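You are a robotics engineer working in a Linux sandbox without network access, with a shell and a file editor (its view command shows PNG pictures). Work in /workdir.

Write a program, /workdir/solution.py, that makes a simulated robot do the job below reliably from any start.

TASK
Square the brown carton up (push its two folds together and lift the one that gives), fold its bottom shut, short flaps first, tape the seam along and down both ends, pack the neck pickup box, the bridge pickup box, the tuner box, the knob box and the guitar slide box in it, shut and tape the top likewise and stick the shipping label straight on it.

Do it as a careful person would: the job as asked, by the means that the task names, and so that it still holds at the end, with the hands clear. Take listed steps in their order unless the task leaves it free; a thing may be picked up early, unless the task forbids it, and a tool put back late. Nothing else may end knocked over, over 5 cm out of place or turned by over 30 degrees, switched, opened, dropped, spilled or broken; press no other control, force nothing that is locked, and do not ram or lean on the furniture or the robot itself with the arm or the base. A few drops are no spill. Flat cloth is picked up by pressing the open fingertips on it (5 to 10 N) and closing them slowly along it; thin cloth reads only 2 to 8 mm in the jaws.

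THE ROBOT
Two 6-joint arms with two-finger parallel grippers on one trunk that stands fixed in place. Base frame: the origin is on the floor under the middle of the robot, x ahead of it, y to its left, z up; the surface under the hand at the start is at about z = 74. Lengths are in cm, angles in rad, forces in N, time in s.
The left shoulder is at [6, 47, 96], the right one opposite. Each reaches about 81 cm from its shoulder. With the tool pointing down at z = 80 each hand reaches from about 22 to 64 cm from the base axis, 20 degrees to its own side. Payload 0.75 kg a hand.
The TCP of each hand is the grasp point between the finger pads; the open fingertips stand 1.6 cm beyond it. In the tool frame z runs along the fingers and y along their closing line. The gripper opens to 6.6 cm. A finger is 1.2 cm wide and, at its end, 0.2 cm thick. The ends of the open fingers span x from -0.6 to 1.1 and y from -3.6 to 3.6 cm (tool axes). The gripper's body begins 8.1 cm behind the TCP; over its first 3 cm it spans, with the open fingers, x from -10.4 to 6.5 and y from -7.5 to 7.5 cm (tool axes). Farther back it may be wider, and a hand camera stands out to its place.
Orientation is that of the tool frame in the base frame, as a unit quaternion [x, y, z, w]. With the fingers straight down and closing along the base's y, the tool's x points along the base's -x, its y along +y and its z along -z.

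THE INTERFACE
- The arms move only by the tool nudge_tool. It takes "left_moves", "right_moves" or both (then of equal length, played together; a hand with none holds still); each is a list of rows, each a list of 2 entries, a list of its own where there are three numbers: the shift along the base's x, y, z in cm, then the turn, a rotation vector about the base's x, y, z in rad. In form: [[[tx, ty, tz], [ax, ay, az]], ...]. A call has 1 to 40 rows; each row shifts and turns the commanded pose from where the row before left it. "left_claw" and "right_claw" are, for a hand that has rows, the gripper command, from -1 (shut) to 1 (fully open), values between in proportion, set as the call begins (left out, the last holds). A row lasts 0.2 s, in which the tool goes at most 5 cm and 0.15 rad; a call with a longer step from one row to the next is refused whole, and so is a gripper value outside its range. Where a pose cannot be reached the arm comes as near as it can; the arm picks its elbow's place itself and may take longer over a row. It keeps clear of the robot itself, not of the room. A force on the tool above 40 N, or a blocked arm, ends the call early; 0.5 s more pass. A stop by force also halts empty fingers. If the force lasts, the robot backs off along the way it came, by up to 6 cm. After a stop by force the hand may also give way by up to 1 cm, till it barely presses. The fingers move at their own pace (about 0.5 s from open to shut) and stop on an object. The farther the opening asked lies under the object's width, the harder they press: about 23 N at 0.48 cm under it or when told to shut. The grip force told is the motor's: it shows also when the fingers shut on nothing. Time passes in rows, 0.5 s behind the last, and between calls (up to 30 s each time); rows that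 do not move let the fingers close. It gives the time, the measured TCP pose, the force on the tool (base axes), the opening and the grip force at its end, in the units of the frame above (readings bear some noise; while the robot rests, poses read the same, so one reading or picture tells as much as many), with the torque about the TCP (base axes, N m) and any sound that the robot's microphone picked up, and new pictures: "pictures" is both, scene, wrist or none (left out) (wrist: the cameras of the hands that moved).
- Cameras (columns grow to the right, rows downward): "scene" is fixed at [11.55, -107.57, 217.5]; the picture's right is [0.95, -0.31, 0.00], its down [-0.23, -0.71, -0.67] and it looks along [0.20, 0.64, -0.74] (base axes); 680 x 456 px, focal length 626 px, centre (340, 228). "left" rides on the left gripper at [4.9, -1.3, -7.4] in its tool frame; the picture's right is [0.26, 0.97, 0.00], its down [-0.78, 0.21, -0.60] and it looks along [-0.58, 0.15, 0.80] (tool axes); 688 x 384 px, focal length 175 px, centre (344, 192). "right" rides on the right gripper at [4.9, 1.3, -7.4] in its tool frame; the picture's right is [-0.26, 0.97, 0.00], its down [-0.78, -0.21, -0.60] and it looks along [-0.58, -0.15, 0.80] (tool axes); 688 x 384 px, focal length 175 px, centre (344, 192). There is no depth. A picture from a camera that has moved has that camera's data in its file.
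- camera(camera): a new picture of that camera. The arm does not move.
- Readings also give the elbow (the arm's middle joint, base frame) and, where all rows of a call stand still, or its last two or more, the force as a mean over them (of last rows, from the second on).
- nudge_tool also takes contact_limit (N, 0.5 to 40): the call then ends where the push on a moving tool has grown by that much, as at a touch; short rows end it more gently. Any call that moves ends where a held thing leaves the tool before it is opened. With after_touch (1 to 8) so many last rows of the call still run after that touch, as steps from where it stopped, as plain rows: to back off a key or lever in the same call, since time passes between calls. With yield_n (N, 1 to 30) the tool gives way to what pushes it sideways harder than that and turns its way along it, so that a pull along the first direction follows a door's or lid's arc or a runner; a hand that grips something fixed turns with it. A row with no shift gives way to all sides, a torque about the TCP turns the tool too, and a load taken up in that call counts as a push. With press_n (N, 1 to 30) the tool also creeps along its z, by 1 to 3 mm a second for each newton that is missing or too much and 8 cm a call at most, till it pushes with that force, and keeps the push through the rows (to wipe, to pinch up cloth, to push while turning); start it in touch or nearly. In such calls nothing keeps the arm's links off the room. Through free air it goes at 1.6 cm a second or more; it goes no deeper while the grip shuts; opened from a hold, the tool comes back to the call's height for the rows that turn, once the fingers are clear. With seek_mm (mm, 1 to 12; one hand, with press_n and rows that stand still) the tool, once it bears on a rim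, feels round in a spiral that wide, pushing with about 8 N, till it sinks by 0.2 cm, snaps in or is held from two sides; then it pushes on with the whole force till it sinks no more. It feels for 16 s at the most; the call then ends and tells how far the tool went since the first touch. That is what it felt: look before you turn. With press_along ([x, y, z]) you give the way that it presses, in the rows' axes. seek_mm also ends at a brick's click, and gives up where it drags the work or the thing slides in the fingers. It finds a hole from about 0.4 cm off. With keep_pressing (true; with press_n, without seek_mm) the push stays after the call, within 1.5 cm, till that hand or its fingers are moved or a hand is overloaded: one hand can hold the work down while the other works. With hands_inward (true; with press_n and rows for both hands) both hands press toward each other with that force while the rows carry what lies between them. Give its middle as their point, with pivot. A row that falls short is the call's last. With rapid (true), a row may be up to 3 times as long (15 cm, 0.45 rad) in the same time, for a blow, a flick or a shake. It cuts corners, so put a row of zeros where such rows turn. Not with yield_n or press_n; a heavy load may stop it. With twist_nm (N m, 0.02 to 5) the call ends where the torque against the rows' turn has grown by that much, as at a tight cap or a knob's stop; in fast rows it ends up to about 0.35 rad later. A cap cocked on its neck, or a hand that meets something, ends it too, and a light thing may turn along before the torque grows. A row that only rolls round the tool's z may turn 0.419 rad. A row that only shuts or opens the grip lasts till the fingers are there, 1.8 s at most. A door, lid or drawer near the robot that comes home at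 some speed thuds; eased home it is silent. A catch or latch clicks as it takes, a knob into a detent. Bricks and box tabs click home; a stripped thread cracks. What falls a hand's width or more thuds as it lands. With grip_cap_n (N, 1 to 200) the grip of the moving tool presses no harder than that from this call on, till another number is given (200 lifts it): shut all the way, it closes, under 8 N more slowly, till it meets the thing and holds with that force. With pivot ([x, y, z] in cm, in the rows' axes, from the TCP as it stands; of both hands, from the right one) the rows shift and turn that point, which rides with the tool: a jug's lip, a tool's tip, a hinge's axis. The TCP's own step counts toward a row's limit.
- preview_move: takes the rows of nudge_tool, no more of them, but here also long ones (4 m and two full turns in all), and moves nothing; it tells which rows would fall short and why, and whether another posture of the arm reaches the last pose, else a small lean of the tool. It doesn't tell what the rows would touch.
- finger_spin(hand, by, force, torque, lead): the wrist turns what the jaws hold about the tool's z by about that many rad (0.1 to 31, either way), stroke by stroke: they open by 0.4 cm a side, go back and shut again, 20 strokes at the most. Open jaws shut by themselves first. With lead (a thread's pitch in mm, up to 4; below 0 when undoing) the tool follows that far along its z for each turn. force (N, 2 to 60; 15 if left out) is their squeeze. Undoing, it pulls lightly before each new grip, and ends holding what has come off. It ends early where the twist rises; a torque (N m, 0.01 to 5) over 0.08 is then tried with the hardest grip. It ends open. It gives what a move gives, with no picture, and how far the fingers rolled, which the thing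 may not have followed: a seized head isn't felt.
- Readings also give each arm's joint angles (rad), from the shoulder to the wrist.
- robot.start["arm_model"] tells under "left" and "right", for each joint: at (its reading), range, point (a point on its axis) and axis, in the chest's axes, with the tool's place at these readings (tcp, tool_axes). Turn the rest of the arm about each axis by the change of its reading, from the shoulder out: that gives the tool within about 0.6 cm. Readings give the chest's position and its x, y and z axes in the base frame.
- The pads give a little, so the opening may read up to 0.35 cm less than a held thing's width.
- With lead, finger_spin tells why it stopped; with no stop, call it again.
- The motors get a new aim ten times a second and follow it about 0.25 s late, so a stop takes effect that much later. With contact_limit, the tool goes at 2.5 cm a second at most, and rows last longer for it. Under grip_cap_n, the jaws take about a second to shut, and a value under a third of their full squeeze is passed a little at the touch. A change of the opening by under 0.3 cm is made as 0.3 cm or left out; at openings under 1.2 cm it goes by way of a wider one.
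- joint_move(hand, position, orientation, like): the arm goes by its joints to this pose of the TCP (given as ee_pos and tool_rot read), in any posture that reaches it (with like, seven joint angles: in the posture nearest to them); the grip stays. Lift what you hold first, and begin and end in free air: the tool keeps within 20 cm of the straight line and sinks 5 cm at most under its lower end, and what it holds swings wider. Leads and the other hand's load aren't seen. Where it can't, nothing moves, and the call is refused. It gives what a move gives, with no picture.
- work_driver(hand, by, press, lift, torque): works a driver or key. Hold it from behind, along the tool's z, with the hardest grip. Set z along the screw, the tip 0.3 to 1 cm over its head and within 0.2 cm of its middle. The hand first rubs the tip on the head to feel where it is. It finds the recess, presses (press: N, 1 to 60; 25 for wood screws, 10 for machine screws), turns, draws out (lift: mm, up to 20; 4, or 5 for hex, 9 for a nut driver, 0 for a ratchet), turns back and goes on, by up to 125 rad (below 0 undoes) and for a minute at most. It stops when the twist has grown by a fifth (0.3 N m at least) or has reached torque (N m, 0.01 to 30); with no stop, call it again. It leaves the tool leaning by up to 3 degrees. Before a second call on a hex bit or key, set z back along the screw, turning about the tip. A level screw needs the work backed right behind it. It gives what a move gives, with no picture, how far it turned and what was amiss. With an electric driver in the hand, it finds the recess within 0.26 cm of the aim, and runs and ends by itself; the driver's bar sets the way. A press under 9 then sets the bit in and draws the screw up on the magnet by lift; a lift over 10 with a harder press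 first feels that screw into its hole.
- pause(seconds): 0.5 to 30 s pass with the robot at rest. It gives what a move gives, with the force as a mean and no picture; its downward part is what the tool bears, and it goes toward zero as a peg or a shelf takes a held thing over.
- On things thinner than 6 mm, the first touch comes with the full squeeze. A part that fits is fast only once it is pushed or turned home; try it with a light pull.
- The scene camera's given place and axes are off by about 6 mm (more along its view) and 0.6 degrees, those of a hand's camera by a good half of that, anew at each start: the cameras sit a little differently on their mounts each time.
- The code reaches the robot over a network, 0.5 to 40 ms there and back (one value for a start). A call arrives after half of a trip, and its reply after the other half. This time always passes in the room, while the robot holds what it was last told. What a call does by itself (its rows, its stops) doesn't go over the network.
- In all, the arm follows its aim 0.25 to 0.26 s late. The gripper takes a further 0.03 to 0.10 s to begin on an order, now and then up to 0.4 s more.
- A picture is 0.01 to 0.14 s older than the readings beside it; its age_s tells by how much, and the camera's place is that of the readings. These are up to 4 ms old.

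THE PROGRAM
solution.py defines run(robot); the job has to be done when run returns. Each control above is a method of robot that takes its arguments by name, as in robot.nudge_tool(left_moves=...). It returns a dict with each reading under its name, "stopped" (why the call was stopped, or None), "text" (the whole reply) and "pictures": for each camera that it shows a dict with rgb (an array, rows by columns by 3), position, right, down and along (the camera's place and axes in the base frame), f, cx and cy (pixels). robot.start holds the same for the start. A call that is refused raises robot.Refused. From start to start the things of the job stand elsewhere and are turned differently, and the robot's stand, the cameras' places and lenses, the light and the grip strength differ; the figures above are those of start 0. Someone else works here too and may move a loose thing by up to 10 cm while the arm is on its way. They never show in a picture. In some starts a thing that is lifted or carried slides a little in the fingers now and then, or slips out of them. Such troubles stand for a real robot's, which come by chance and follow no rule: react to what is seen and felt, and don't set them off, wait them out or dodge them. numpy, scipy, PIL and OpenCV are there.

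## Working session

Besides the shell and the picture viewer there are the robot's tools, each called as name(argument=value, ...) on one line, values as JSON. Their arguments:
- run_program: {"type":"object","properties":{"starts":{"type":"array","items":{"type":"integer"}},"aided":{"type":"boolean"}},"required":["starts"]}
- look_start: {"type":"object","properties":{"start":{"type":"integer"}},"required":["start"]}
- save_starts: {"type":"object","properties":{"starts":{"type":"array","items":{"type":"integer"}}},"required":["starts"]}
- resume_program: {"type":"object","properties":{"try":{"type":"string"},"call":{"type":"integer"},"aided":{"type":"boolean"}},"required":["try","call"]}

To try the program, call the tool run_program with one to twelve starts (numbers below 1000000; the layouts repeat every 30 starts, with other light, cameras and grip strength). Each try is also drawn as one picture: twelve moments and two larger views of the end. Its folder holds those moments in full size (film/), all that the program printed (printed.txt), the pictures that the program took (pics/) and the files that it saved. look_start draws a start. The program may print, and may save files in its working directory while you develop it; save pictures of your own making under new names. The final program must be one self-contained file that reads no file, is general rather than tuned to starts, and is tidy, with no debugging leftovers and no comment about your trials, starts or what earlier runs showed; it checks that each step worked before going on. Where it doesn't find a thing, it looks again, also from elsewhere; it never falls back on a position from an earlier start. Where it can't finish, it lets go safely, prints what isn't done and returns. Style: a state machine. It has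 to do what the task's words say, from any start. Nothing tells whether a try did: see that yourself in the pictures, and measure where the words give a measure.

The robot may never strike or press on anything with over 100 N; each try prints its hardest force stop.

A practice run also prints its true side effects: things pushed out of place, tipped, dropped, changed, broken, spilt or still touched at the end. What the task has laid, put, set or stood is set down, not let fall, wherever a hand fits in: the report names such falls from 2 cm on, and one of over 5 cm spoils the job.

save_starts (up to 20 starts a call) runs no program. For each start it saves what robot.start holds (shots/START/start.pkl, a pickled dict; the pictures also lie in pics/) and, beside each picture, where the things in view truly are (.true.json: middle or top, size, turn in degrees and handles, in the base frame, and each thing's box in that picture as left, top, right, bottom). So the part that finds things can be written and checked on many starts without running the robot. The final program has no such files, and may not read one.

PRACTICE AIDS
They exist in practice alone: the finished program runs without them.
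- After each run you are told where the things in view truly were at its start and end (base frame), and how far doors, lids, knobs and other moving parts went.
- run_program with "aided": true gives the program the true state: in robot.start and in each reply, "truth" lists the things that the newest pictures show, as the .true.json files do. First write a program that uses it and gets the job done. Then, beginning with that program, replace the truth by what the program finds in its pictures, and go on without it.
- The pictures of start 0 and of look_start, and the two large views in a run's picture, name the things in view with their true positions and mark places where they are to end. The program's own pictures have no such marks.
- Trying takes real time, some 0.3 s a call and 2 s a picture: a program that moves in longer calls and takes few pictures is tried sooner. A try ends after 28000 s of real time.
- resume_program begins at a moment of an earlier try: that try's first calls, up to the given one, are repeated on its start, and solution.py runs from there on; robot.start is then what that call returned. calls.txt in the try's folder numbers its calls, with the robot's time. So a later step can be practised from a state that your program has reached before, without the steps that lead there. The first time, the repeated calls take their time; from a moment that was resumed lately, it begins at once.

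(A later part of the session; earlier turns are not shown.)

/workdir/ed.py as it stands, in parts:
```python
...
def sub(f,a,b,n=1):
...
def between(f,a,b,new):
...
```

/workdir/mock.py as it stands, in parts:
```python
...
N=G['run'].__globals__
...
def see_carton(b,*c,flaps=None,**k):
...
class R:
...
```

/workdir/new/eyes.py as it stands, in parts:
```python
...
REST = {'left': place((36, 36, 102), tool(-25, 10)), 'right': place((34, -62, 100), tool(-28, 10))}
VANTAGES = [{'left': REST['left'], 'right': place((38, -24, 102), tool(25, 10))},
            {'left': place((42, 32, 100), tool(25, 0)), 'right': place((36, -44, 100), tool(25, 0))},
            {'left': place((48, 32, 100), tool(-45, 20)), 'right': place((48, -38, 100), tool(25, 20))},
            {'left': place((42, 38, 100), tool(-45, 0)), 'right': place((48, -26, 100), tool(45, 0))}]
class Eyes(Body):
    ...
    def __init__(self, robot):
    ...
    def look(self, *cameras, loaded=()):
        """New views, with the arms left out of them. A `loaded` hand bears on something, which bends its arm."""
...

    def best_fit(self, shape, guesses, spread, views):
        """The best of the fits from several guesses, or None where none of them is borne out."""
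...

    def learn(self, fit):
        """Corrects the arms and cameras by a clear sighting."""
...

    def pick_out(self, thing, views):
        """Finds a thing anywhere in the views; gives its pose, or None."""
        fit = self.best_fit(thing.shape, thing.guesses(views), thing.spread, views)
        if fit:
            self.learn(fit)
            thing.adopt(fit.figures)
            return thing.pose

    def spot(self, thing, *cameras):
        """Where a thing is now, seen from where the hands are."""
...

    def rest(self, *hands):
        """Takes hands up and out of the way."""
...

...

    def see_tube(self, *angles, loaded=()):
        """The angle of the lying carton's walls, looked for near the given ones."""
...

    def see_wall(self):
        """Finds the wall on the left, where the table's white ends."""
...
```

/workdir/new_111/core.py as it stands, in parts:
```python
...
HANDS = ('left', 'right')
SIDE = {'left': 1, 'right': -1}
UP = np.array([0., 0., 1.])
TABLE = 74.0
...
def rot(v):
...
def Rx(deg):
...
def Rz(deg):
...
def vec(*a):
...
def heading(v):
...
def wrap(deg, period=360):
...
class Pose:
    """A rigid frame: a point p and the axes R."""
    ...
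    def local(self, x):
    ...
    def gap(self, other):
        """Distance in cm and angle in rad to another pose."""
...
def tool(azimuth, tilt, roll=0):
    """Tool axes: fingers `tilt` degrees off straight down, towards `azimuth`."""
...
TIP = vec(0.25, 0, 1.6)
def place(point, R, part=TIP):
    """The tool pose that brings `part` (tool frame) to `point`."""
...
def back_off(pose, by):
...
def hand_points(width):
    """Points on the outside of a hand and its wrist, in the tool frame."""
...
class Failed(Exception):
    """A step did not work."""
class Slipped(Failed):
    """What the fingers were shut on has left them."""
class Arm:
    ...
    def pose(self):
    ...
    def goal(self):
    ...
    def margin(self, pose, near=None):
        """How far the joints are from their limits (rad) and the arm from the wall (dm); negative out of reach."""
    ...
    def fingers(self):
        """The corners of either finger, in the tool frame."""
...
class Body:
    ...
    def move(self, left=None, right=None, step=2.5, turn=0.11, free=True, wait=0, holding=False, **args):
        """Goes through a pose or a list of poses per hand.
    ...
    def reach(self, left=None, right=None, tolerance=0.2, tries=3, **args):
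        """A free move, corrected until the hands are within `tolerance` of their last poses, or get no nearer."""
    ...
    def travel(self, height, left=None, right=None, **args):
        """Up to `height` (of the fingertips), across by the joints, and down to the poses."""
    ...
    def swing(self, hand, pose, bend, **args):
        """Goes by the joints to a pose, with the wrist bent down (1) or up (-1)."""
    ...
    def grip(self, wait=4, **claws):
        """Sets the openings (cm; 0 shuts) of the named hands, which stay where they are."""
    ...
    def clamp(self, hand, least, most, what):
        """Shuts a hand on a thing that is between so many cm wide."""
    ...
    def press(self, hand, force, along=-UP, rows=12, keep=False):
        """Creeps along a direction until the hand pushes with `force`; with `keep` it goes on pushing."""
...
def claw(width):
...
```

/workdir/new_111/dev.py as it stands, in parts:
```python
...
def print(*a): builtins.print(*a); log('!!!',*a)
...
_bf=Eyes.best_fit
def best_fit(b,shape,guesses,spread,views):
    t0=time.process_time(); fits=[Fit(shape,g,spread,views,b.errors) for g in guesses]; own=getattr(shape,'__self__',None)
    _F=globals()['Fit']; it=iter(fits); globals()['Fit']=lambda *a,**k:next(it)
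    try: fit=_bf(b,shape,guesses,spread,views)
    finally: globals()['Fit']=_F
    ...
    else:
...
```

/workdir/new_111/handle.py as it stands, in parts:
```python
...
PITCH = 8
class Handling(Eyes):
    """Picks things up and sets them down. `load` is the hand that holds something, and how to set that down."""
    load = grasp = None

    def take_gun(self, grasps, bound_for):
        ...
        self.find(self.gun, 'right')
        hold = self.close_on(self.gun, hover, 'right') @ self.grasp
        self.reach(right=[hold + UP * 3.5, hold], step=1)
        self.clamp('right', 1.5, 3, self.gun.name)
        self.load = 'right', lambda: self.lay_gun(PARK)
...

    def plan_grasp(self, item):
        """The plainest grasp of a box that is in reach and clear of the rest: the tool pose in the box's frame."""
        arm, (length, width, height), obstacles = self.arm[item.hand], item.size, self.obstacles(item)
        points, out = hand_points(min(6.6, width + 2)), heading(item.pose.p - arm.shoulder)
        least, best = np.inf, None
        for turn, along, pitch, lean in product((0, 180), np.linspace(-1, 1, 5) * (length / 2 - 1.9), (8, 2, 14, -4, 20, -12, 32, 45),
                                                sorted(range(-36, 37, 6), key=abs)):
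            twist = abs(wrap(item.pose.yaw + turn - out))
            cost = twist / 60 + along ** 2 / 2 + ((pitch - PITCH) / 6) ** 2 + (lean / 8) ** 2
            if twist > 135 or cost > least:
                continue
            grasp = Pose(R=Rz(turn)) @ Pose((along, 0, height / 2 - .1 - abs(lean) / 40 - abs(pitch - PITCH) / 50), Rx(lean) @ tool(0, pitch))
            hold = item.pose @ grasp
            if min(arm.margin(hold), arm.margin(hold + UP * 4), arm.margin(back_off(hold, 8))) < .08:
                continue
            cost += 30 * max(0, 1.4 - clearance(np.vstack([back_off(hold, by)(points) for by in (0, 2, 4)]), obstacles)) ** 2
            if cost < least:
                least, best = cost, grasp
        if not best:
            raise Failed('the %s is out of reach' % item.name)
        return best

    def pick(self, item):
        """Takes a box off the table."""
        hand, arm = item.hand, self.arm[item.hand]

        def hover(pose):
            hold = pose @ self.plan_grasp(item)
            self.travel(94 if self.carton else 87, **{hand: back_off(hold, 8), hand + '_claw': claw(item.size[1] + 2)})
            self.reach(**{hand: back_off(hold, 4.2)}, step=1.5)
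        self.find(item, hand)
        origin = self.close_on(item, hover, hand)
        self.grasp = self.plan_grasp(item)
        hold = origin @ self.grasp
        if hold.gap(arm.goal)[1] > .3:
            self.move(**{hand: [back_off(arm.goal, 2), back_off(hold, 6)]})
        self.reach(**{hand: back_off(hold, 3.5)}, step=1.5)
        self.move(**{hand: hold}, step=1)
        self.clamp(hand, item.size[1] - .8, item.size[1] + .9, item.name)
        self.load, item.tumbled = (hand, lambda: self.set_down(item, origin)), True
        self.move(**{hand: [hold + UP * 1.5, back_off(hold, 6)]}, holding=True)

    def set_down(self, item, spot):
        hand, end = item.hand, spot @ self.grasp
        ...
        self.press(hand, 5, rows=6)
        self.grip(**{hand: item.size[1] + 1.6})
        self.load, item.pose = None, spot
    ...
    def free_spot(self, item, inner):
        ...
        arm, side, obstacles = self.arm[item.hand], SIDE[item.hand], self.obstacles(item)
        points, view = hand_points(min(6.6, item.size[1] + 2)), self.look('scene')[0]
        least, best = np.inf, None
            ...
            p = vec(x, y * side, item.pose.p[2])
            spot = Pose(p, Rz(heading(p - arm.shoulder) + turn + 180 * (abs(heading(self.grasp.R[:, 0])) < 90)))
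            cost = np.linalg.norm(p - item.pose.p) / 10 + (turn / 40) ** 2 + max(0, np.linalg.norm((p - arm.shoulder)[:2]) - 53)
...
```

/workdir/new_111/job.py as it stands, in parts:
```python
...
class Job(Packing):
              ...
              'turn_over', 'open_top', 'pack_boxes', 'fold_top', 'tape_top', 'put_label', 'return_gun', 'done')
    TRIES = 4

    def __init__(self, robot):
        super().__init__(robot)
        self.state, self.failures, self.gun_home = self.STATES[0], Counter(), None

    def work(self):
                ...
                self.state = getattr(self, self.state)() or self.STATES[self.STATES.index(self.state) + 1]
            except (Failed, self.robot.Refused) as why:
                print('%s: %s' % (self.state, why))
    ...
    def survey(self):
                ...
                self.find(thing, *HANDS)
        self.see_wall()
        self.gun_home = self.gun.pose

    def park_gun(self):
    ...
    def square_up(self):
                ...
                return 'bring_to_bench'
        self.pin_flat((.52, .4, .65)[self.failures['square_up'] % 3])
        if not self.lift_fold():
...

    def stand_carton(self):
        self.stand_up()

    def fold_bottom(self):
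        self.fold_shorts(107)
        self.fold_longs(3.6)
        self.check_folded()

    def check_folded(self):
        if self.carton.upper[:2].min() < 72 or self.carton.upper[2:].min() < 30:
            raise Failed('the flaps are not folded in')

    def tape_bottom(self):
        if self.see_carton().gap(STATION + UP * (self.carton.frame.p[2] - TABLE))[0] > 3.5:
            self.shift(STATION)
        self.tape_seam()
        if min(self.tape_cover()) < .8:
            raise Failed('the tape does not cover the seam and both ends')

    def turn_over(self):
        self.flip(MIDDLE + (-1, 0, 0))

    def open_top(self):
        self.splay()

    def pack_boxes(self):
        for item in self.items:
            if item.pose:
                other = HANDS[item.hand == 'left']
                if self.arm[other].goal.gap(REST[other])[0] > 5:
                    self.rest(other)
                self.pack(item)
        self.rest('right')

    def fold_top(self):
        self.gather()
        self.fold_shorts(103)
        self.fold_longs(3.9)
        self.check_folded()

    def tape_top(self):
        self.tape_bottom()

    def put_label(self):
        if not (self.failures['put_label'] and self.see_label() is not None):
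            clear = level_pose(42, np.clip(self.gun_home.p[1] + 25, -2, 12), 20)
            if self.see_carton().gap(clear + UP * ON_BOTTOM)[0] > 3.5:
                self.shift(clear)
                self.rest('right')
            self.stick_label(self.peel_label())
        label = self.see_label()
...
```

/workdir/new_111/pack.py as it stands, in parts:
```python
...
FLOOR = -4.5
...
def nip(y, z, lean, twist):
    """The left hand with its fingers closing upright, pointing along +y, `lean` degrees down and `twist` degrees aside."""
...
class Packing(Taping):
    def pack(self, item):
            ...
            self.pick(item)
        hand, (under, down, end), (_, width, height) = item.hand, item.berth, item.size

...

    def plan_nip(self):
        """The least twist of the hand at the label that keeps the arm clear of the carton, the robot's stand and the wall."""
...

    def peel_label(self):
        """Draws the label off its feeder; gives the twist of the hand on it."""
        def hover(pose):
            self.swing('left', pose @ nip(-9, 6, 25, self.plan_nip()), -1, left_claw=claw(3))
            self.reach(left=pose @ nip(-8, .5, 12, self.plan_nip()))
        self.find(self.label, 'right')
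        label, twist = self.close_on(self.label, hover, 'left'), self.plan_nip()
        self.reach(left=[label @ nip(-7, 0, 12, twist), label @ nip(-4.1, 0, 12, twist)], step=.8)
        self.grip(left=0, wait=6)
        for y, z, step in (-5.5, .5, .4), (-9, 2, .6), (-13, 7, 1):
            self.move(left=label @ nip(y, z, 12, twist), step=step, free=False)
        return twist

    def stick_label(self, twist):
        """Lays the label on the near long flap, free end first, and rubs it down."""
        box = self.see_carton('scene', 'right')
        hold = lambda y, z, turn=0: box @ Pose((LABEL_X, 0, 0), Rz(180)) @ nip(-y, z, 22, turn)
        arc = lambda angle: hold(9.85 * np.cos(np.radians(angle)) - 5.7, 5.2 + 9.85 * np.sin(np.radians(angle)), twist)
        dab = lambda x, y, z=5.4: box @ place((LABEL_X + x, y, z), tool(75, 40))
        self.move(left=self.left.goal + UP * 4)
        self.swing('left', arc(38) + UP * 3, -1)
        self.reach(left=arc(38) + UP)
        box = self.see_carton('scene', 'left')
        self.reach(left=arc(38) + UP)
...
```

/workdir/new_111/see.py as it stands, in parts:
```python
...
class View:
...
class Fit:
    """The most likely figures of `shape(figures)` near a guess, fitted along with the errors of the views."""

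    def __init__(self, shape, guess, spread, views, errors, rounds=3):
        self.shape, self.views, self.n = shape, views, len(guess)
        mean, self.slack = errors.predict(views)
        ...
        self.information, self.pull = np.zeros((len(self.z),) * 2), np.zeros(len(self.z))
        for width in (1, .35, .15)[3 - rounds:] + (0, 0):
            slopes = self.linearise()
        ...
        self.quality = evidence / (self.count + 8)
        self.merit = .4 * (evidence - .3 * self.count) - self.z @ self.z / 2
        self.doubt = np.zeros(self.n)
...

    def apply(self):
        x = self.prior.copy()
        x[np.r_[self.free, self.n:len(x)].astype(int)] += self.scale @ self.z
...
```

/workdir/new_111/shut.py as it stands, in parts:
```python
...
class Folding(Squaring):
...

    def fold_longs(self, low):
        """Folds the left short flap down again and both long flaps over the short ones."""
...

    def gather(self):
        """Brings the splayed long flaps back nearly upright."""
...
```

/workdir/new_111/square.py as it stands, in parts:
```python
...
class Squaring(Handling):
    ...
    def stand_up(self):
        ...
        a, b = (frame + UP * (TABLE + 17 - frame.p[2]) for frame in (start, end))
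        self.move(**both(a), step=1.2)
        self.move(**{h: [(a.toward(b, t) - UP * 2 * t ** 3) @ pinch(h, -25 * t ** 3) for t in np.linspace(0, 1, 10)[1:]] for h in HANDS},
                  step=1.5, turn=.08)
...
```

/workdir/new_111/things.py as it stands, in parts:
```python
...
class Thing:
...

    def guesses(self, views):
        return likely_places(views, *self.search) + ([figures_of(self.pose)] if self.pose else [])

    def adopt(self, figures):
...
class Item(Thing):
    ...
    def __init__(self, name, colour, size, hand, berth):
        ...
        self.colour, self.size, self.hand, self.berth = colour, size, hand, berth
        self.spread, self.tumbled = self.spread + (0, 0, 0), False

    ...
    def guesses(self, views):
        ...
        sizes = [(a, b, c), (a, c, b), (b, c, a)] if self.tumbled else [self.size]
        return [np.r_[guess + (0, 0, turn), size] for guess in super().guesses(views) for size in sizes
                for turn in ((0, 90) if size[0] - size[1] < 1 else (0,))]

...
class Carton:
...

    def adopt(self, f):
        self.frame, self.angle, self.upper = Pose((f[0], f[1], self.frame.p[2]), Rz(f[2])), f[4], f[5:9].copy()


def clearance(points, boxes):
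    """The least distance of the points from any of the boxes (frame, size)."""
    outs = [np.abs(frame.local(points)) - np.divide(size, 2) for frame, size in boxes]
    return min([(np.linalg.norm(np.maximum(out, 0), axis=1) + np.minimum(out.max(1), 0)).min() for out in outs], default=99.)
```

```bash
cd /workdir && python3 - <<'E'
from ed import *
sub('see.py',"def __init__(self, shape, guess, spread, views, errors, rounds=3):","def __init__(self, shape, guess, spread, views, errors, bar):")
sub('see.py','''"""The most likely figures of `shape(figures)` near a guess, fitted along with the errors of the views."""''',
'''"""The most likely figures of `shape(figures)` near a guess, fitted along with the errors of the views.

    Edge points add to its merit where their evidence is above the `bar`.
    """''')
sub('see.py',"for width in (1, .35, .15)[3 - rounds:] + (0, 0):","for width in 1, .35, .15, 0, 0:")
between('see.py',"        self.merit = .4 * (evidence","\n    def apply","        self.merit = .4 * (evidence - bar * self.count) - self.z @ self.z / 2\n")
sub('things.py',"""    def guesses(self, views):
        return likely_places(views, *self.search) + ([figures_of(self.pose)] if self.pose else [])
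""","""    def guesses(self, places):
        return places
""")
sub('things.py',"""    def guesses(self, views):
        return [np.r_[guess, self.angle] for guess in super().guesses(views)]""","""    def guesses(self, places):
        return [np.r_[at, self.angle] for at in places]""")
sub('things.py',"""    def guesses(self, views):
        a, b, c""","""    def guesses(self, places):
        a, b, c""")
sub('things.py',"""        return [np.r_[guess + (0, 0, turn), size] for guess in super().guesses(views) for size in sizes
                for turn in ((0, 90) if size[0] - size[1] < 1 else (0,))]""","""        return [np.r_[at + (0, 0, turn), size] for at in places for size in sizes for turn in ((0, 90) if size[0] - size[1] < 1 else (0,))]""")
sub('things.py',"self.spread, self.tumbled = self.spread + (0, 0, 0), False","self.spread, self.tumbled, self.tried = self.spread + (0, 0, 0), False, []")
sub('things.py',"""    def adopt(self, f):
        self.frame, self.angle, self.upper = Pose((f[0], f[1], self.frame.p[2]), Rz(f[2])), f[4], f[5:9].copy()
""","""    def adopt(self, f):
        self.frame, self.angle = Pose((f[0], f[1], self.frame.p[2]), Rz(f[2])), f[4]
        self.upper = np.minimum(f[5:9], (110, 110, 90, 90))

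    def corners(self):
        faces = self.shape(self.figures())
        return np.vstack([faces[:, 0] + a * faces[:, 1] + b * faces[:, 2] for a in (-1, 1) for b in (-1, 1)])
""")
between('eyes.py',"    def best_fit","    def learn",'''    def best_fit(self, shape, guesses, spread, views, bar=.3):
        """The best of the fits from several guesses, or None where none of them is borne out."""
        fits = [Fit(shape, guess, spread, views, self.errors, bar) for guess in guesses]
        return max((fit for fit in fits if fit.merit > 3 and fit.quality > bar + .06), key=lambda fit: fit.merit, default=None)

''')
between('eyes.py',"    def pick_out","        if fit:",'''    def pick_out(self, thing, views):
        """Finds a thing anywhere in the views, or more faintly where it was last; gives its pose, or None."""
        for view in views if self.carton else ():
            view.hide(self.carton.corners())
        last = [figures_of(thing.pose)] if thing.pose else []
        fit = self.best_fit(thing.shape, thing.guesses(likely_places(views, *thing.search) + last), thing.spread, views)
        fit = fit or self.best_fit(thing.shape, thing.guesses(last), thing.spread, views, bar=.22)
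''')
between('eyes.py',"    def rest","    def see_tube",'''    def rest(self, *hands, at=REST):
        """Takes hands up and out of the way."""
        hands = hands or HANDS
        for h in hands:
            if self.arm[h].aim[4] < 0:
                self.swing(h, REST[h], 1)
        self.travel(95, **{h: at[h] for h in hands})

    def find(self, thing, *hands):
        """Looks for a thing from where the hands are, then from other places with the free `hands`."""
        for vantage in [None] + VANTAGES:
            if vantage:
                self.rest(*hands, at=vantage)
            if self.pick_out(thing, self.look('scene', *hands)):
                return thing.pose
        raise Failed('the %s is not to be found' % thing.name)

    def close_on(self, thing, hover, *hands):
        """Has the hands `hover` at a thing, and again if it turns out to have moved; gives its pose."""
        for _ in range(4):
            expected = thing.pose
            hover(expected)
            if not self.pick_out(thing, self.look('scene', *hands)):
                self.find(thing, *hands)
            elif np.linalg.norm(thing.pose.p - expected.p) < 1.5 and abs(wrap(thing.pose.yaw - expected.yaw, 180)) < 10:
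                return thing.pose
        raise Failed('the %s keeps moving' % thing.name)

''')
# ---- handle
sub('handle.py',"    load = grasp = None","    load = grasp = gun_home = None")
sub('handle.py',"""        hold = self.close_on(self.gun, hover, 'right') @ self.grasp
""","""        hold = self.close_on(self.gun, hover, 'right') @ self.grasp
        self.gun_home = self.gun_home or self.gun.pose
""")
between('handle.py',"    def plan_grasp","    def set_down",'''    def plan_grasp(self, item):
        """The plainest untried grasp of a box that is in reach and clear of the rest: the tool pose in the box's frame."""
        arm, height, obstacles = self.arm[item.hand], item.size[2], self.obstacles(item)
        least, best, out = np.inf, None, heading(item.pose.p - arm.shoulder)
        for turn in 0, 180, 90, 270:
            length, width = item.size[:2][::-1 if turn % 180 else 1]
            twist, points = abs(wrap(item.pose.yaw + turn - out)), hand_points(min(6.6, width + 2))
            if twist > 135 or width > 5.7:
                continue
            for along, pitch, lean in product(np.linspace(-1, 1, 5) * (length / 2 - 1.9), (8, 2, 14, -4, 20, -12, 32, 45),
                                              sorted(range(-30, 31, 6), key=abs)):
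                cost = twist / 60 + 2 * (width > length) + along ** 2 / 2 + ((pitch - PITCH) / 6) ** 2 + (lean / 8) ** 2
                if cost > least:
                    continue
                grasp = Pose(R=Rz(turn)) @ Pose((along, 0, height / 2 - .1 - abs(lean) / 40 - abs(pitch - PITCH) / 50), Rx(lean) @ tool(0, pitch))
                grasp += UP * max(0, .35 - height / 2 - grasp(points)[:, 2].min())
                hold, bite = item.pose @ grasp, height / 2 - grasp(TIP)[2] - width / 2 * np.tan(np.radians(abs(lean)))
                if bite < .6 or min(arm.margin(hold), arm.margin(hold + UP * 4), arm.margin(back_off(hold, 8))) < .08:
                    continue
                cost += 30 * max(0, 1.4 - clearance(np.vstack([back_off(hold, by)(points) for by in (0, 2, 4)]), obstacles)) ** 2
                cost += sum(8 * max(0, 1 - hold.gap(other)[1] / .4) for other in item.tried)
                if cost < least:
                    least, best = cost, grasp
        if not best:
            raise Failed('the %s is out of reach' % item.name)
        return best

    def span(self, item):
        """The width of a box between the fingers."""
        return item.size[np.abs(self.grasp.R[:2, 1]).argmax()]

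    def pick(self, item):
        """Takes a box off the table."""
        hand, arm = item.hand, self.arm[item.hand]

        def hover(pose):
            self.grasp = self.plan_grasp(item)
            self.travel(94 if self.carton else 87, **{hand: back_off(pose @ self.grasp, 8), hand + '_claw': claw(self.span(item) + 2)})
            self.reach(**{hand: back_off(pose @ self.grasp, 4.2)}, step=1.5)
        if item.tumbled:
            self.find(item, hand)
        origin = self.close_on(item, hover, hand)
        self.grasp = self.plan_grasp(item)
        hold = origin @ self.grasp
        if hold.gap(arm.goal)[1] > .3:
            self.move(**{hand: [back_off(arm.goal, 2), back_off(hold, 6)]})
        self.reach(**{hand: back_off(hold, 3.5)}, step=1.5)
        item.tried.append(hold)
        self.move(**{hand: hold}, step=1)
        self.clamp(hand, self.span(item) - .8, self.span(item) + .9, item.name)
        self.load, item.tumbled, item.tried = (hand, lambda: self.set_down(item, origin)), True, []
        self.move(**{hand: [hold + UP * 1.5, back_off(hold, 6)]}, holding=True)

''')
sub('handle.py',"self.grip(**{hand: item.size[1] + 1.6})","self.grip(**{hand: self.span(item) + 1.6})")
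sub('handle.py',"points, view = hand_points(min(6.6, item.size[1] + 2))","points, view = hand_points(min(6.6, self.span(item) + 2))")
sub('handle.py',"""turn + 180 * (abs(heading(self.grasp.R[:, 0])) < 90)))""","""turn - heading(-self.grasp.R[:, 0])))""")
sub('job.py',"""        self.see_wall()
        self.gun_home = self.gun.pose
""","""        self.see_wall()
""")
sub('job.py',"self.state, self.failures, self.gun_home = self.STATES[0], Counter(), None","self.state, self.failures = self.STATES[0], Counter()")
sub('dev.py',"""def best_fit(b,shape,guesses,spread,views):
    t0=time.process_time(); fits=[Fit(shape,g,spread,views,b.errors) for g in guesses]""","""def best_fit(b,shape,guesses,spread,views,bar=.3):
    t0=time.process_time(); fits=[Fit(shape,g,spread,views,b.errors,bar) for g in guesses]""")
sub('dev.py',"fit=_bf(b,shape,guesses,spread,views)","fit=_bf(b,shape,guesses,spread,views,bar)")
E
cat mock.py | head -70
```

```text
"""kinematic stand-in for the robot: catches python errors and unreachable poses"""
import sys,os,pickle,runpy,numpy as np,json,copy
from scipy.spatial.transform import Rotation as Rot
s=int(sys.argv[1]) if len(sys.argv)>1 else 0
st=pickle.load(open(f'/workdir/shots/{s}/start.pkl','rb'))
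from tab import things
if len(sys.argv)>2: st['right_ee_pos']=[35,-15,92]
os.chdir('/workdir'); TR=things(s); TR.setdefault('red tape gun',dict(name='red tape gun',centre=[50,-22,76.9],yaw=0,tilt=0,size=[30.7,12.5,5.8],handles=[[40,-24,76]])); TR=list(TR.values())
os.makedirs(f'/tmp/mock{s}',exist_ok=True); os.chdir(f'/tmp/mock{s}')
sys.path.insert(0,'/workdir'); import geo,kin
for h in ('left','right'):
    e=os.environ.get(h[0].upper()+'Q')
    if e:
        A=geo.Arm(h); q=np.array(eval(e)); P=A.forward(q); st[h+'_ee_pos']=P.p.tolist(); st[h+'_tool_rot']=Rot.from_matrix(P.R).as_quat().tolist(); st[h+'_joint angles']=np.insert(q*A.signs,2,0).tolist()
G=runpy.run_path('/workdir/solution.py',init_globals={'MOCK':True})
W=set()
def warn(n,h,k,*a):
    if (n,h,k) not in W: W.add((n,h,k)); import traceback; print('mock:',k,h,[f'{f.name}:{f.lineno}' for f in traceback.extract_stack() if 'solution' in f.filename and f.lineno<N['DEVLINE'] and f.name not in N['SKIP']][-2:],*a)
N=G['run'].__globals__
class FakeFit:
    def __init__(s,shape,guess,spread,views,errors): s.figures=np.array(guess,float); s.quality=.45; s.merit=9; s.count=99; s.z=np.zeros(1); s.views=[]; shape(s.figures)
    def apply(s): pass
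def guesses(t,views):
    if t.pose: return [N['figures_of'](t.pose)]
    if t.name=='flat carton': K=N['true_box']({x['name']:x for x in TR})[0]; p=K(-8.15,0,0); return [(p[0],p[1],N['heading'](K.R[:,0]))]
    x=[x for x in TR if x['name'].endswith(t.name)][0]; return [np.array((*x['centre'][:2],x['yaw']))]
N['Fit']=FakeFit; N['Thing'].guesses=guesses; N['Packing'].see_label=lambda b:np.zeros(3); N['likely_places']=lambda *a,**k:[]; N['Eyes'].scan_flaps=lambda b,f:f.figures
_sc=N['Eyes'].see_carton
def see_carton(b,*c,flaps=None,**k):
    b.views=b.look()
    if flaps is not None: b.carton.upper=np.array(flaps,float)
    if flaps==(88,88,49,49) and 'OFF' in os.environ: b.carton.frame=b.carton.frame@N['Pose'](eval(os.environ['OFF'])[:2]+(0,),N['Rz'](eval(os.environ['OFF'])[2]))
    return b.carton.frame
N['Eyes'].see_carton=see_carton; N['Eyes'].see_tube=lambda b,*a,**k:max(a)+1
N['Body'].clamp=lambda b,h,lo,hi,w:b.grip(**{h:(lo+hi)/2})
if 'HOOK' in os.environ: exec(open(os.environ['HOOK']).read())
N['SETUP']=lambda b:N.__setitem__('_JOB',b)
import traceback
def TRAVEL(): return any(f.name in('swing','travel') for f in traceback.extract_stack())
class R:
    class Refused(Exception): pass
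    def __init__(s):
        s.o=dict(st); s.o['truth']=TR; s.start=dict(s.o); s.n=0; s.q={}
    def nudge_tool(s,**k):
        n=0; seq={h:[geo.Pose(s.o[h+'_ee_pos'],Rot.from_quat(s.o[h+'_tool_rot']).as_matrix())] for h in ('left','right')}
        for h in ('left','right'):
            if h+'_claw' in k: s.o[h+'_grip_width']=(k[h+'_claw']+1)*3.3
            if h+'_moves' not in k: continue
            p=np.array(s.o[h+'_ee_pos']);M=Rot.from_quat(s.o[h+'_tool_rot']); n=len(k[h+'_moves']); assert 0<n<=40
            for t,a in k[h+'_moves']:
                assert np.linalg.norm(t)<=5 and np.linalg.norm(a)<=.15,('row',h,t,a)
                p=p+t;M=Rot.from_rotvec(a)*M
                P=geo.Pose(p,M.as_matrix()); seq[h].append(P); A=geo.Arm(h); w=s.o[h+'_grip_width']; q0=s.q.get(h,np.delete(s.o[h+'_joint angles'],2)*A.signs); q=A.joints(P,q0)
                if q is None: warn(s.n,h,'reach',p); continue
                s.q[h]=q
                if min((q-A.LOW).min(),(A.HIGH-q).min())<.08 or q[2]<.42: warn(s.n,h,'limit',p,q)
                if abs(q-q0).max()>.45: warn(s.n,h,'fast joint',p,q)
                if TRAVEL():
                    b=N['_JOB']; pts=N['Pose'](P.p,P.R)(N['hand_points'](w)); c=b.carton
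                    for t in [b.flat,b.gun,b.label]+b.items:
                        if not b.load and N['clearance'](pts,t.boxes())<1.5: warn(s.n,h,'near '+t.name,p,N['clearance'](pts,t.boxes()).round(1))
                    if c:
                        F=c.shape(c.figures()); bx=[(N['Pose'](f[0],np.c_[N['unit'](f[1]),N['unit'](f[2]),N['unit'](np.cross(f[1],f[2]))]),(2*np.linalg.norm(f[1]),2*np.linalg.norm(f[2]),.3)) for f in F]
                        if N['clearance'](pts,bx)<1.5: warn(s.n,h,'near carton',p,N['clearance'](pts,bx).round(1))
                    if pts[:,2].min()<75.5: warn(s.n,h,'near table',p)
                if h=='left' and '_JOB' in N:
                    L=N['_JOB'].left; over=max(N['Pose'](P.p,P.R)(N['HAND_POINTS'])[:,1].max()-.5,L.elbow(q)[1]+6.5)-L.wall
                    if over>0: warn(s.n,h,'wall',p,round(over,1))
                if geo.plat(P,w,16,83)<1.5: warn(s.n,h,'platform',p,geo.plat(P,w,16,83))
            s.o[h+'_ee_pos']=p.tolist();s.o[h+'_tool_rot']=M.as_quat().tolist()
```

```bash
cd /workdir && python3 - <<'E'
from ed import *
between('shut.py',"    def fold_longs","    def gather",'''    def pinch_near(self, low):
        """Folds the left short flap down again and draws the near long flap in, so that it keeps both short ones down."""
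        longs = self.carton.upper[2:]
        box = self.see_carton(flaps=(56, 95, *longs), loaded=['right'])
        forks = lambda *steps: [box @ fork(*step) for step in steps]
        self.reach(left=forks((14, 9, 0, 6.6)))
        self.move(left=forks((7.3, 8.5, 0, 6.6), (7.3, low, 0, 6.6)), step=.9, free=False)
        self.move(left=forks((7.3, low)), step=.7, free=False, left_claw=claw(4))
        self.move(left=forks((7.3, low, 15, 3), (7.3, low, 28, 3)), turn=.06, free=False, left_claw=claw(3))
        self.move(left=forks((7.6, 4.2, 38, 1.4, -6.3), (8.2, 4.9, 50, 1.4, -6.3)), turn=.05, step=.6, free=False, left_claw=claw(1.4))
        self.grip(left=0)
        self.press('left', 12, keep=True, rows=5)
        self.move(right=[box @ from_end('right', 7, 8), box @ from_end('right', 12, 16)], step=1.5)
        self.see_carton('scene', 'right', flaps=(90, 86, 50, longs[1]))

    def on_far(self, angle, off=.5, r=7., out=0):
        """The right hand on the far long flap: at its middle, or with `out` at its end."""
        return self.carton.frame @ place(on_long(1, angle, -min(1.5, angle / 20) - 5.8 * out, r, off), tool(75 + 15 * out, 46 + 3 * out))

    def fold_far(self, pinching):
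        """Folds the far long flap and holds it down; the left hand makes room and leaves, if it is `pinching` the near one."""
        self.move(right=[self.on_far(0, 4.5) + shift for shift in ((-3, -9, 5), (0, -5, 3), (0, -2, -1))], right_claw=-1)
        self.move(right=[self.on_far(a) for a in (0, 15, 30, 45, 57)], step=.6, free=False)
        if pinching:
            leaning = self.left.pose
            self.move(left=place(leaning(TIP) + UP * .5, rot(self.carton.frame.R[:, 1] * np.radians(-30)) @ leaning.R), turn=.06, free=False)
            self.see_carton(flaps=(88, 87, 20, 52), loaded=HANDS)
        self.move(right=[self.on_far(a, r=5.5, out=1) for a in (58, 76, 92)], step=.7, free=False)
        self.press('right', 11, keep=True, rows=6)
        box = self.carton.frame
        if pinching:
            self.grip(left=1.4, wait=5)
            out = self.left.goal + box.R @ vec(.8, 0, 2.2)
            self.move(left=out, step=.8)
            self.move(left=[back_off(out, 2), back_off(out, 2) + box.R[:, 1] * 6], step=.8, left_claw=claw(4))
        if self.see_carton(flaps=(90, 90, self.carton.upper[2], 90), loaded=['right']).gap(box)[0] > 3:
            raise Failed('the carton has slid under the hands')

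    def fold_near(self):
        """Folds the near long flap too, and lets both go."""
        near = lambda angle, off=.5, r=6.8: self.carton.frame @ place(on_long(-1, angle, 3, r, off), tool(-90, 44))
        self.move(left=[near(0, 2.5) + self.carton.frame.R[:, 1] * 12, near(0, 2.5)], left_claw=-1)
        self.move(left=[near(a) for a in (10, 25, 45)] + [near(a, r=6.5) for a in (60, 78, 96)], step=.6, free=False)
        self.press('left', 6, rows=5)
        self.move(left=[near(70), near(40), near(40) + vec(0, 12, 3)],
                  right=[self.on_far(70, out=1), self.on_far(40, out=1), self.on_far(40, out=1) + vec(0, -7, 3)])
        self.see_carton(flaps=(88, 88, 49, 49), survey=True)

    def see_flaps(self):
        """Looks at the upper flaps from both ends."""
        self.see_carton(survey=True)
        self.travel(95, **{h: self.carton.frame @ from_end(h, 19, 16) for h in HANDS})
        self.see_carton(survey=True)

    def splay_shorts(self):
        """Bends the upper short flaps outward, so that they stay out of the way."""
        short = lambda h, a, up=0: self.carton.frame @ place(on_short(h, a, 6, -.6) + (-1.5, 0, up), tool(0, 5))
        for h in HANDS:
            self.swing(h, short(h, 0, 6) + self.carton.frame.R[:, 1] * SIDE[h] * 3, 1, **{h + '_claw': -1})
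        self.see_carton()
        self.reach(**{h: [short(h, 14, 5), short(h, 14)] for h in HANDS})
        self.move(**{h: [short(h, a) for a in (0, -20, -40, -60, -85)] for h in HANDS}, step=.8, free=False)
        self.move(**{h: [short(h, -50, 1), short(h, -20, 5)] for h in HANDS}, step=1.5)
        self.see_carton(flaps=(-35, -35, *self.carton.upper[2:]))

    def splay_longs(self, by):
        """Bends the upper long flaps outward by so many degrees; they spring about half way back."""
        box, first = self.carton.frame, max(0, *self.carton.upper[2:]) + 12
        ways = {'left': (-1, tool(-90, 42)), 'right': (1, tool(75, 46))}
        long = lambda h, a, up=0: box @ place(on_long(ways[h][0], a, -.8 * (h == 'right') * (a < -10), 6.3, -.6) + UP * up, ways[h][1])
        self.reach(**{h: [long(h, first, 6), long(h, first)] for h in HANDS}, left_claw=-1, right_claw=-1)
        self.move(**{h: [long(h, a) for a in np.linspace(first, -by * (1.04 - .04 * SIDE[h]), 7)] for h in HANDS}, step=.8, free=False)
        self.move(**{h: [long(h, -.6 * by, 1), long(h, -.4 * by, 7)] for h in HANDS}, step=1.5)
        self.see_carton(flaps=(*self.carton.upper[:2], -.45 * by, -.45 * by), survey=True)

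''')
sub('square.py',"        self.move(**both(a), step=1.2)\n","        self.move(**both(a), step=1.2, holding=True)\n")
between('pack.py',"        hand, (under, down, end)","    def plan_nip",'''        hand, (under, down, end), width, height = item.hand, item.berth, self.span(item), item.size[2]

        def at(y, lean, up):
            return self.carton.frame @ Pose((1, y, FLOOR + under + height - .1 + up), Rx(-SIDE[hand] * lean) @ tool(0, PITCH))
        above = at(SIDE[hand] * 3.5, 4, 15.5 - under)
        self.travel(93.5, **{hand: above}, holding=True)
        self.see_carton('scene', hand)
        for down, end in (down, end), np.negative((down, end)):
            self.reach(**{hand: [at(*down, 8 - under), at(*down, 4.5 - under / 2)]}, holding=True)
            self.move(**{hand: [at(*down, 1), at(*end, 1)]}, step=.6, free=False, holding=True)
            self.press(hand, 5, rows=6)
            if self.arm[hand].width < width - 1.5:
                raise Slipped('the %s has left the fingers' % item.name)
            if self.carton.frame.local(self.arm[hand].pose.p)[2] < DEEP / 2 - .8:
                break
            self.move(**{hand: at(*end, 8 - under)}, holding=True)
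        else:
            raise Failed('the %s does not go down into the carton' % item.name)
        self.grip(**{hand: width + .8})
        self.load = item.pose = None
        self.move(**{hand: [at(*end, 2.5), at(end[0] * .6, end[1], 8 - under), above]}, step=1.5)

''')
between('pack.py',"    def peel_label","        box = self.see_carton('scene', 'right')",'''    def peel_label(self):
        """Draws the label off its feeder; gives the twist of the hand on it and the length that stands out of the fingers."""
        def hover(pose):
            self.swing('left', pose @ nip(-9, 6, 25, self.plan_nip()), -1, left_claw=claw(3))
            self.reach(left=pose @ nip(-8, .5, 12, self.plan_nip()))
        self.find(self.label, 'right')
        label, twist = self.close_on(self.label, hover, 'left'), self.plan_nip()
        self.move(left=label @ nip(-7, 0, 12, twist), step=.8)
        for edge in vec(4.15, 4.7, 5.1) + abs(twist) / 120:
            self.reach(left=label @ nip(-edge, 0, 12, twist), step=.8)
            self.grip(left=0, wait=6)
            if self.left.width < .25:
                break
            self.grip(left=3, wait=6)
        else:
            raise Failed('the fingers catch the feeder along with the label')
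        for y, z, step in (1.4, .5, .4), (4.9, 2, .6), (8.9, 7, 1):
            self.move(left=label @ nip(-edge - y, z, 12, twist), step=step, free=False)
        return twist, 5.7 + edge

    def stick_label(self, twist, length):
        """Lays the label on the near long flap, free end first, and rubs it down."""
''')
sub('pack.py',"hold(9.85 * np.cos(np.radians(angle)) - 5.7, 5.2 + 9.85 * np.sin(np.radians(angle)), twist)","hold(length * np.cos(np.radians(angle)) - 5.7, 5.2 + length * np.sin(np.radians(angle)), twist)")
sub('job.py',"self.stick_label(self.peel_label())","self.stick_label(*self.peel_label())")
sub('job.py',"TRIES = 4","TRIES = 6")
sub('job.py',"self.pin_flat((.52, .4, .65)[","self.pin_flat((.64, .76, .5)[")
between('job.py',"    def stand_carton","    def tape_bottom",'''    def stand_carton(self):
        if not self.carton:
            self.stand_up()
        self.see_carton()

    def fold_bottom(self):
        self.fold_flaps(107, 3.6)

    def fold_flaps(self, deepest, low):
        again = self.failures[self.state]
        if again:
            self.see_flaps()
            if self.displaced(MIDDLE, 4.5):
                self.shift(MIDDLE)
                self.rest()
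                self.see_flaps()
        loose = self.carton.upper[:2].min() < 72
        if loose:
            if again and self.carton.upper[2:].max() > -5:
                self.splay_longs(35)
            if self.carton.upper[2:].min() < -25:
                self.gather()
            self.fold_shorts(deepest)
            self.pinch_near(low)
        self.fold_far(pinching=loose)
        self.fold_near()
        if self.carton.upper[:2].min() < 72 or self.carton.upper[2:].min() < 30:
            raise Failed('the flaps are not folded in')

    def displaced(self, spot, by):
        """Whether the carton stands more than so many cm, or the like in its turn, off a spot."""
        shift, turn = self.carton.frame.gap(spot + UP * (self.carton.frame.p[2] - TABLE))
        return max(shift, 20 * turn) > by

''')
sub('job.py',"""        if self.see_carton().gap(STATION + UP * (self.carton.frame.p[2] - TABLE))[0] > 3.5:
""","""        self.see_carton()
        if self.displaced(STATION, 3.5):
""")
sub('job.py',"""            if self.see_carton().gap(clear + UP * ON_BOTTOM)[0] > 3.5:
""","""            self.see_carton()
            if self.displaced(clear, 3.5):
""")
between('job.py',"    def turn_over","    def tape_top",'''    def turn_over(self):
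        if self.carton.on_skirt:
            self.flip(MIDDLE + (-1, 0, 0))
        self.see_carton()

    def open_top(self):
        self.splay_shorts()
        self.splay_longs(100)
        if self.carton.upper.max() > -15:
            raise Failed('the flaps do not stay open')
        self.rest()

    def pack_boxes(self):
        for item in self.items:
            if item.pose:
                other = HANDS[item.hand == 'left']
                if self.arm[other].goal.gap(REST[other])[0] > 5:
                    self.rest(other)
                self.pack(item)
                self.failures[self.state] = 0
        self.rest('right')

    def fold_top(self):
        self.fold_flaps(103, 3.9)

''')
sub('job.py',"except (Failed, self.robot.Refused) as why:","except (Failed, self.robot.Refused, np.linalg.LinAlgError, cv2.error) as why:")
import os; os.chdir('/workdir')
sub('mock.py',"def __init__(s,shape,guess,spread,views,errors):","def __init__(s,shape,guess,spread,views,errors,bar):")
sub('mock.py',"def guesses(t,views):","def places(t):")
sub('mock.py',"N['Thing'].guesses=guesses; ","_po=N['Eyes'].pick_out\ndef pick_out(b,t,v):\n    if not t.pose: t.pose=N['level_pose'](*places(t)[0],t.height)\n    return _po(b,t,v)\nN['Eyes'].pick_out=pick_out; ")
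E
sed -n 70,120p mock.py; ./b.sh done 3; python3 mock.py 1 | tail -30
```

```text
                if h=='left' and '_JOB' in N:
                    L=N['_JOB'].left; over=max(N['Pose'](P.p,P.R)(N['HAND_POINTS'])[:,1].max()-.5,L.elbow(q)[1]+6.5)-L.wall
                    if over>0: warn(s.n,h,'wall',p,round(over,1))
                if geo.plat(P,w,16,83)<1.5: warn(s.n,h,'platform',p,geo.plat(P,w,16,83))
            s.o[h+'_ee_pos']=p.tolist();s.o[h+'_tool_rot']=M.as_quat().tolist()
            A=G['Arm'](h);P=G['Pose'](p,M.as_matrix());q=A.joints(P,np.delete(s.o[h+'_joint angles'],2)*A.signs)
            q=s.q.get(h)
            if q is not None: s.o[h+'_joint angles']=np.insert(q*A.signs,2,0).tolist()
        d=min(kin.dist(*[kin.cloud(h,seq[h][min(i,len(seq[h])-1)],s.o[h+'_grip_width']) for h in seq]) for i in range(0,n+1,2))
        if d<3: warn(s.n,'both','arms',round(d,1))
        s.n+=1;s.o['time_s']+=.5+.2*n; s.o['text']='';s.o['stopped']=None
        return dict(s.o)
    def joint_move(s,hand,position,orientation,like):
        s.o[hand+'_ee_pos']=position; s.o[hand+'_tool_rot']=orientation; s.o[hand+'_joint angles']=like; s.q[hand]=np.delete(like,2)*geo.Arm(hand).signs; s.n+=1; s.o['time_s']+=4
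        return dict(s.o)
    def camera(s,camera): return dict(pictures={camera:st['pictures'][camera]},truth=TR,text='')
    def preview_move(s,**k): return dict(text='')
    def pause(s,seconds): return dict(s.o)
r=R();G['run'](r);os.system('grep -A12 CRASH log.txt; grep giving log.txt');print('mock ok',r.n,'calls',round(r.o['time_s']),'s')
mock: near flat carton right ['carry_flat:1287', 'close_on:1045'] [ 52.9 -13.4  78.1] 1.3
mock: near table right ['carry_flat:1287', 'close_on:1045'] [ 52.9 -13.4  78.1]
mock: near table left ['pin_flat:1310', 'close_on:1045'] [34.3 -1.3 75.8]
mock: near flat carton right ['pin_flat:1310', 'close_on:1045'] [52.6 -4.3 76.9] -0.4
mock: near table right ['pin_flat:1310', 'close_on:1045'] [52.6 -4.3 76.9]
mock: near flat carton right ['square_up:1874', 'lift_fold:1325'] [ 48.9 -25.5  75.6] -0.2
mock: near table right ['square_up:1874', 'lift_fold:1325'] [ 48.9 -25.5  75.6]
mock: arms both ['square_up:1874', 'lift_fold:1343'] 2.4
mock: arms both ['square_up:1874', 'lift_fold:1344'] 2.4
mock: near carton left ['fold_flaps:1899', 'fold_shorts:1410'] [ 44.7  11.8 102.8] 1.1
mock: near carton right ['fold_flaps:1899', 'fold_shorts:1410'] [ 44.7 -11.8 102.8] 1.1
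mock: limit right ['shift:1544', 'open_out:1532'] [ 51.6 -30.2 104.3] [ 0.   0.9  0.7  1.2  2.1 -1.8]
mock: limit right ['tape_seam:1658', 'rest:1030'] [ 51.6 -30.2 104.3] [ 0.   0.9  0.7  1.2  2.1 -1.8]
mock: near tape gun right ['close_on:1045', 'hover:1128'] [ 47.6 -61.2  80.6] 1.3
mock: near tape gun right ['flip:1554', 'close_in:1521'] [ 48.3 -59.5  82.5] 1.4
mock: near carton right ['open_top:1925', 'splay_shorts:1475'] [ 37.  -14.1  93.3] 1.4
mock: near tape gun right ['close_on:1045', 'hover:1128'] [ 47.6 -61.2  80.6] 1.3
mock: near tape gun right ['shift:1538', 'close_in:1521'] [ 48.1 -56.7  80.9] 1.1
mock: limit right ['shift:1538', 'close_in:1522'] [ 51.2 -29.3  83.1] [ 0.   1.2  0.9  1.   1.9 -2.2]
mock: limit right ['shift:1538', 'close_in:1524'] [ 50.4 -28.6  81.9] [ 0.1  1.2  0.9  1.   1.9 -2.3]
mock: near carton right ['put_label:1954', 'stick_label:1762'] [39.6 -1.7 87.4] 1.1
END done {'pack_boxes': 0}
mock ok 409 calls 933 s
```

```bash
cd /workdir && cat > hook_grasp.py <<'E'
_pg=N['Handling'].plan_grasp
def pg(b,item):
    g=_pg(b,item); np_=np; hold=item.pose@g; w=item.size[np.abs(g.R[:2,1]).argmax()]
    c=N['clearance'](np.vstack([N['back_off'](hold,by)(N['hand_points'](min(6.6,w+2))) for by in (0,2,4)]),b.obstacles(item))
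    tilt=np.degrees(np.arccos(-g.R[2,2]))
    if c<.9 or tilt>19 or w==5.5: print('GRASP',s,b.state,item.name,item.pose.p.round(),'clear %.1f tilt %.0f lean %.0f w %.1f'%(c,tilt,np.degrees(np.arcsin(g.R[2,1])),w))
    return g
N['Handling'].plan_grasp=pg
E
seq 0 29 | OPENBLAS_NUM_THREADS=1 HOOK=/workdir/hook_grasp.py xargs -P2 -I{} sh -c 'python3 mock.py {} > /tmp/m{}.out 2>&1'; for i in $(seq 0 29); do grep -a 'GRASP\|CRASH\|Error\|giving\|^[a-z_]*: the' /tmp/m$i.out | uniq; done
```

```text
GRASP 1 pack_boxes knob box [47. 44. 75.] clear 3.7 tilt 8 lean 0 w 5.5
!!! giving up: something lies beside the folds
GRASP 10 pack_boxes knob box [30. 53. 75.] clear 1.8 tilt 10 lean 6 w 5.5
GRASP 13 pack_boxes knob box [32. 54. 75.] clear 1.6 tilt 32 lean 0 w 5.5
GRASP 16 clear_bench bridge pickup box [65.  9. 76.] clear 5.1 tilt 36 lean 18 w 5.0
GRASP 27 pack_boxes tuner box [56. 60. 76.] clear 0.6 tilt 22 lean 18 w 5.2
GRASP 29 pack_boxes bridge pickup box [67. 28. 76.] clear 0.3 tilt 27 lean 18 w 5.0
```

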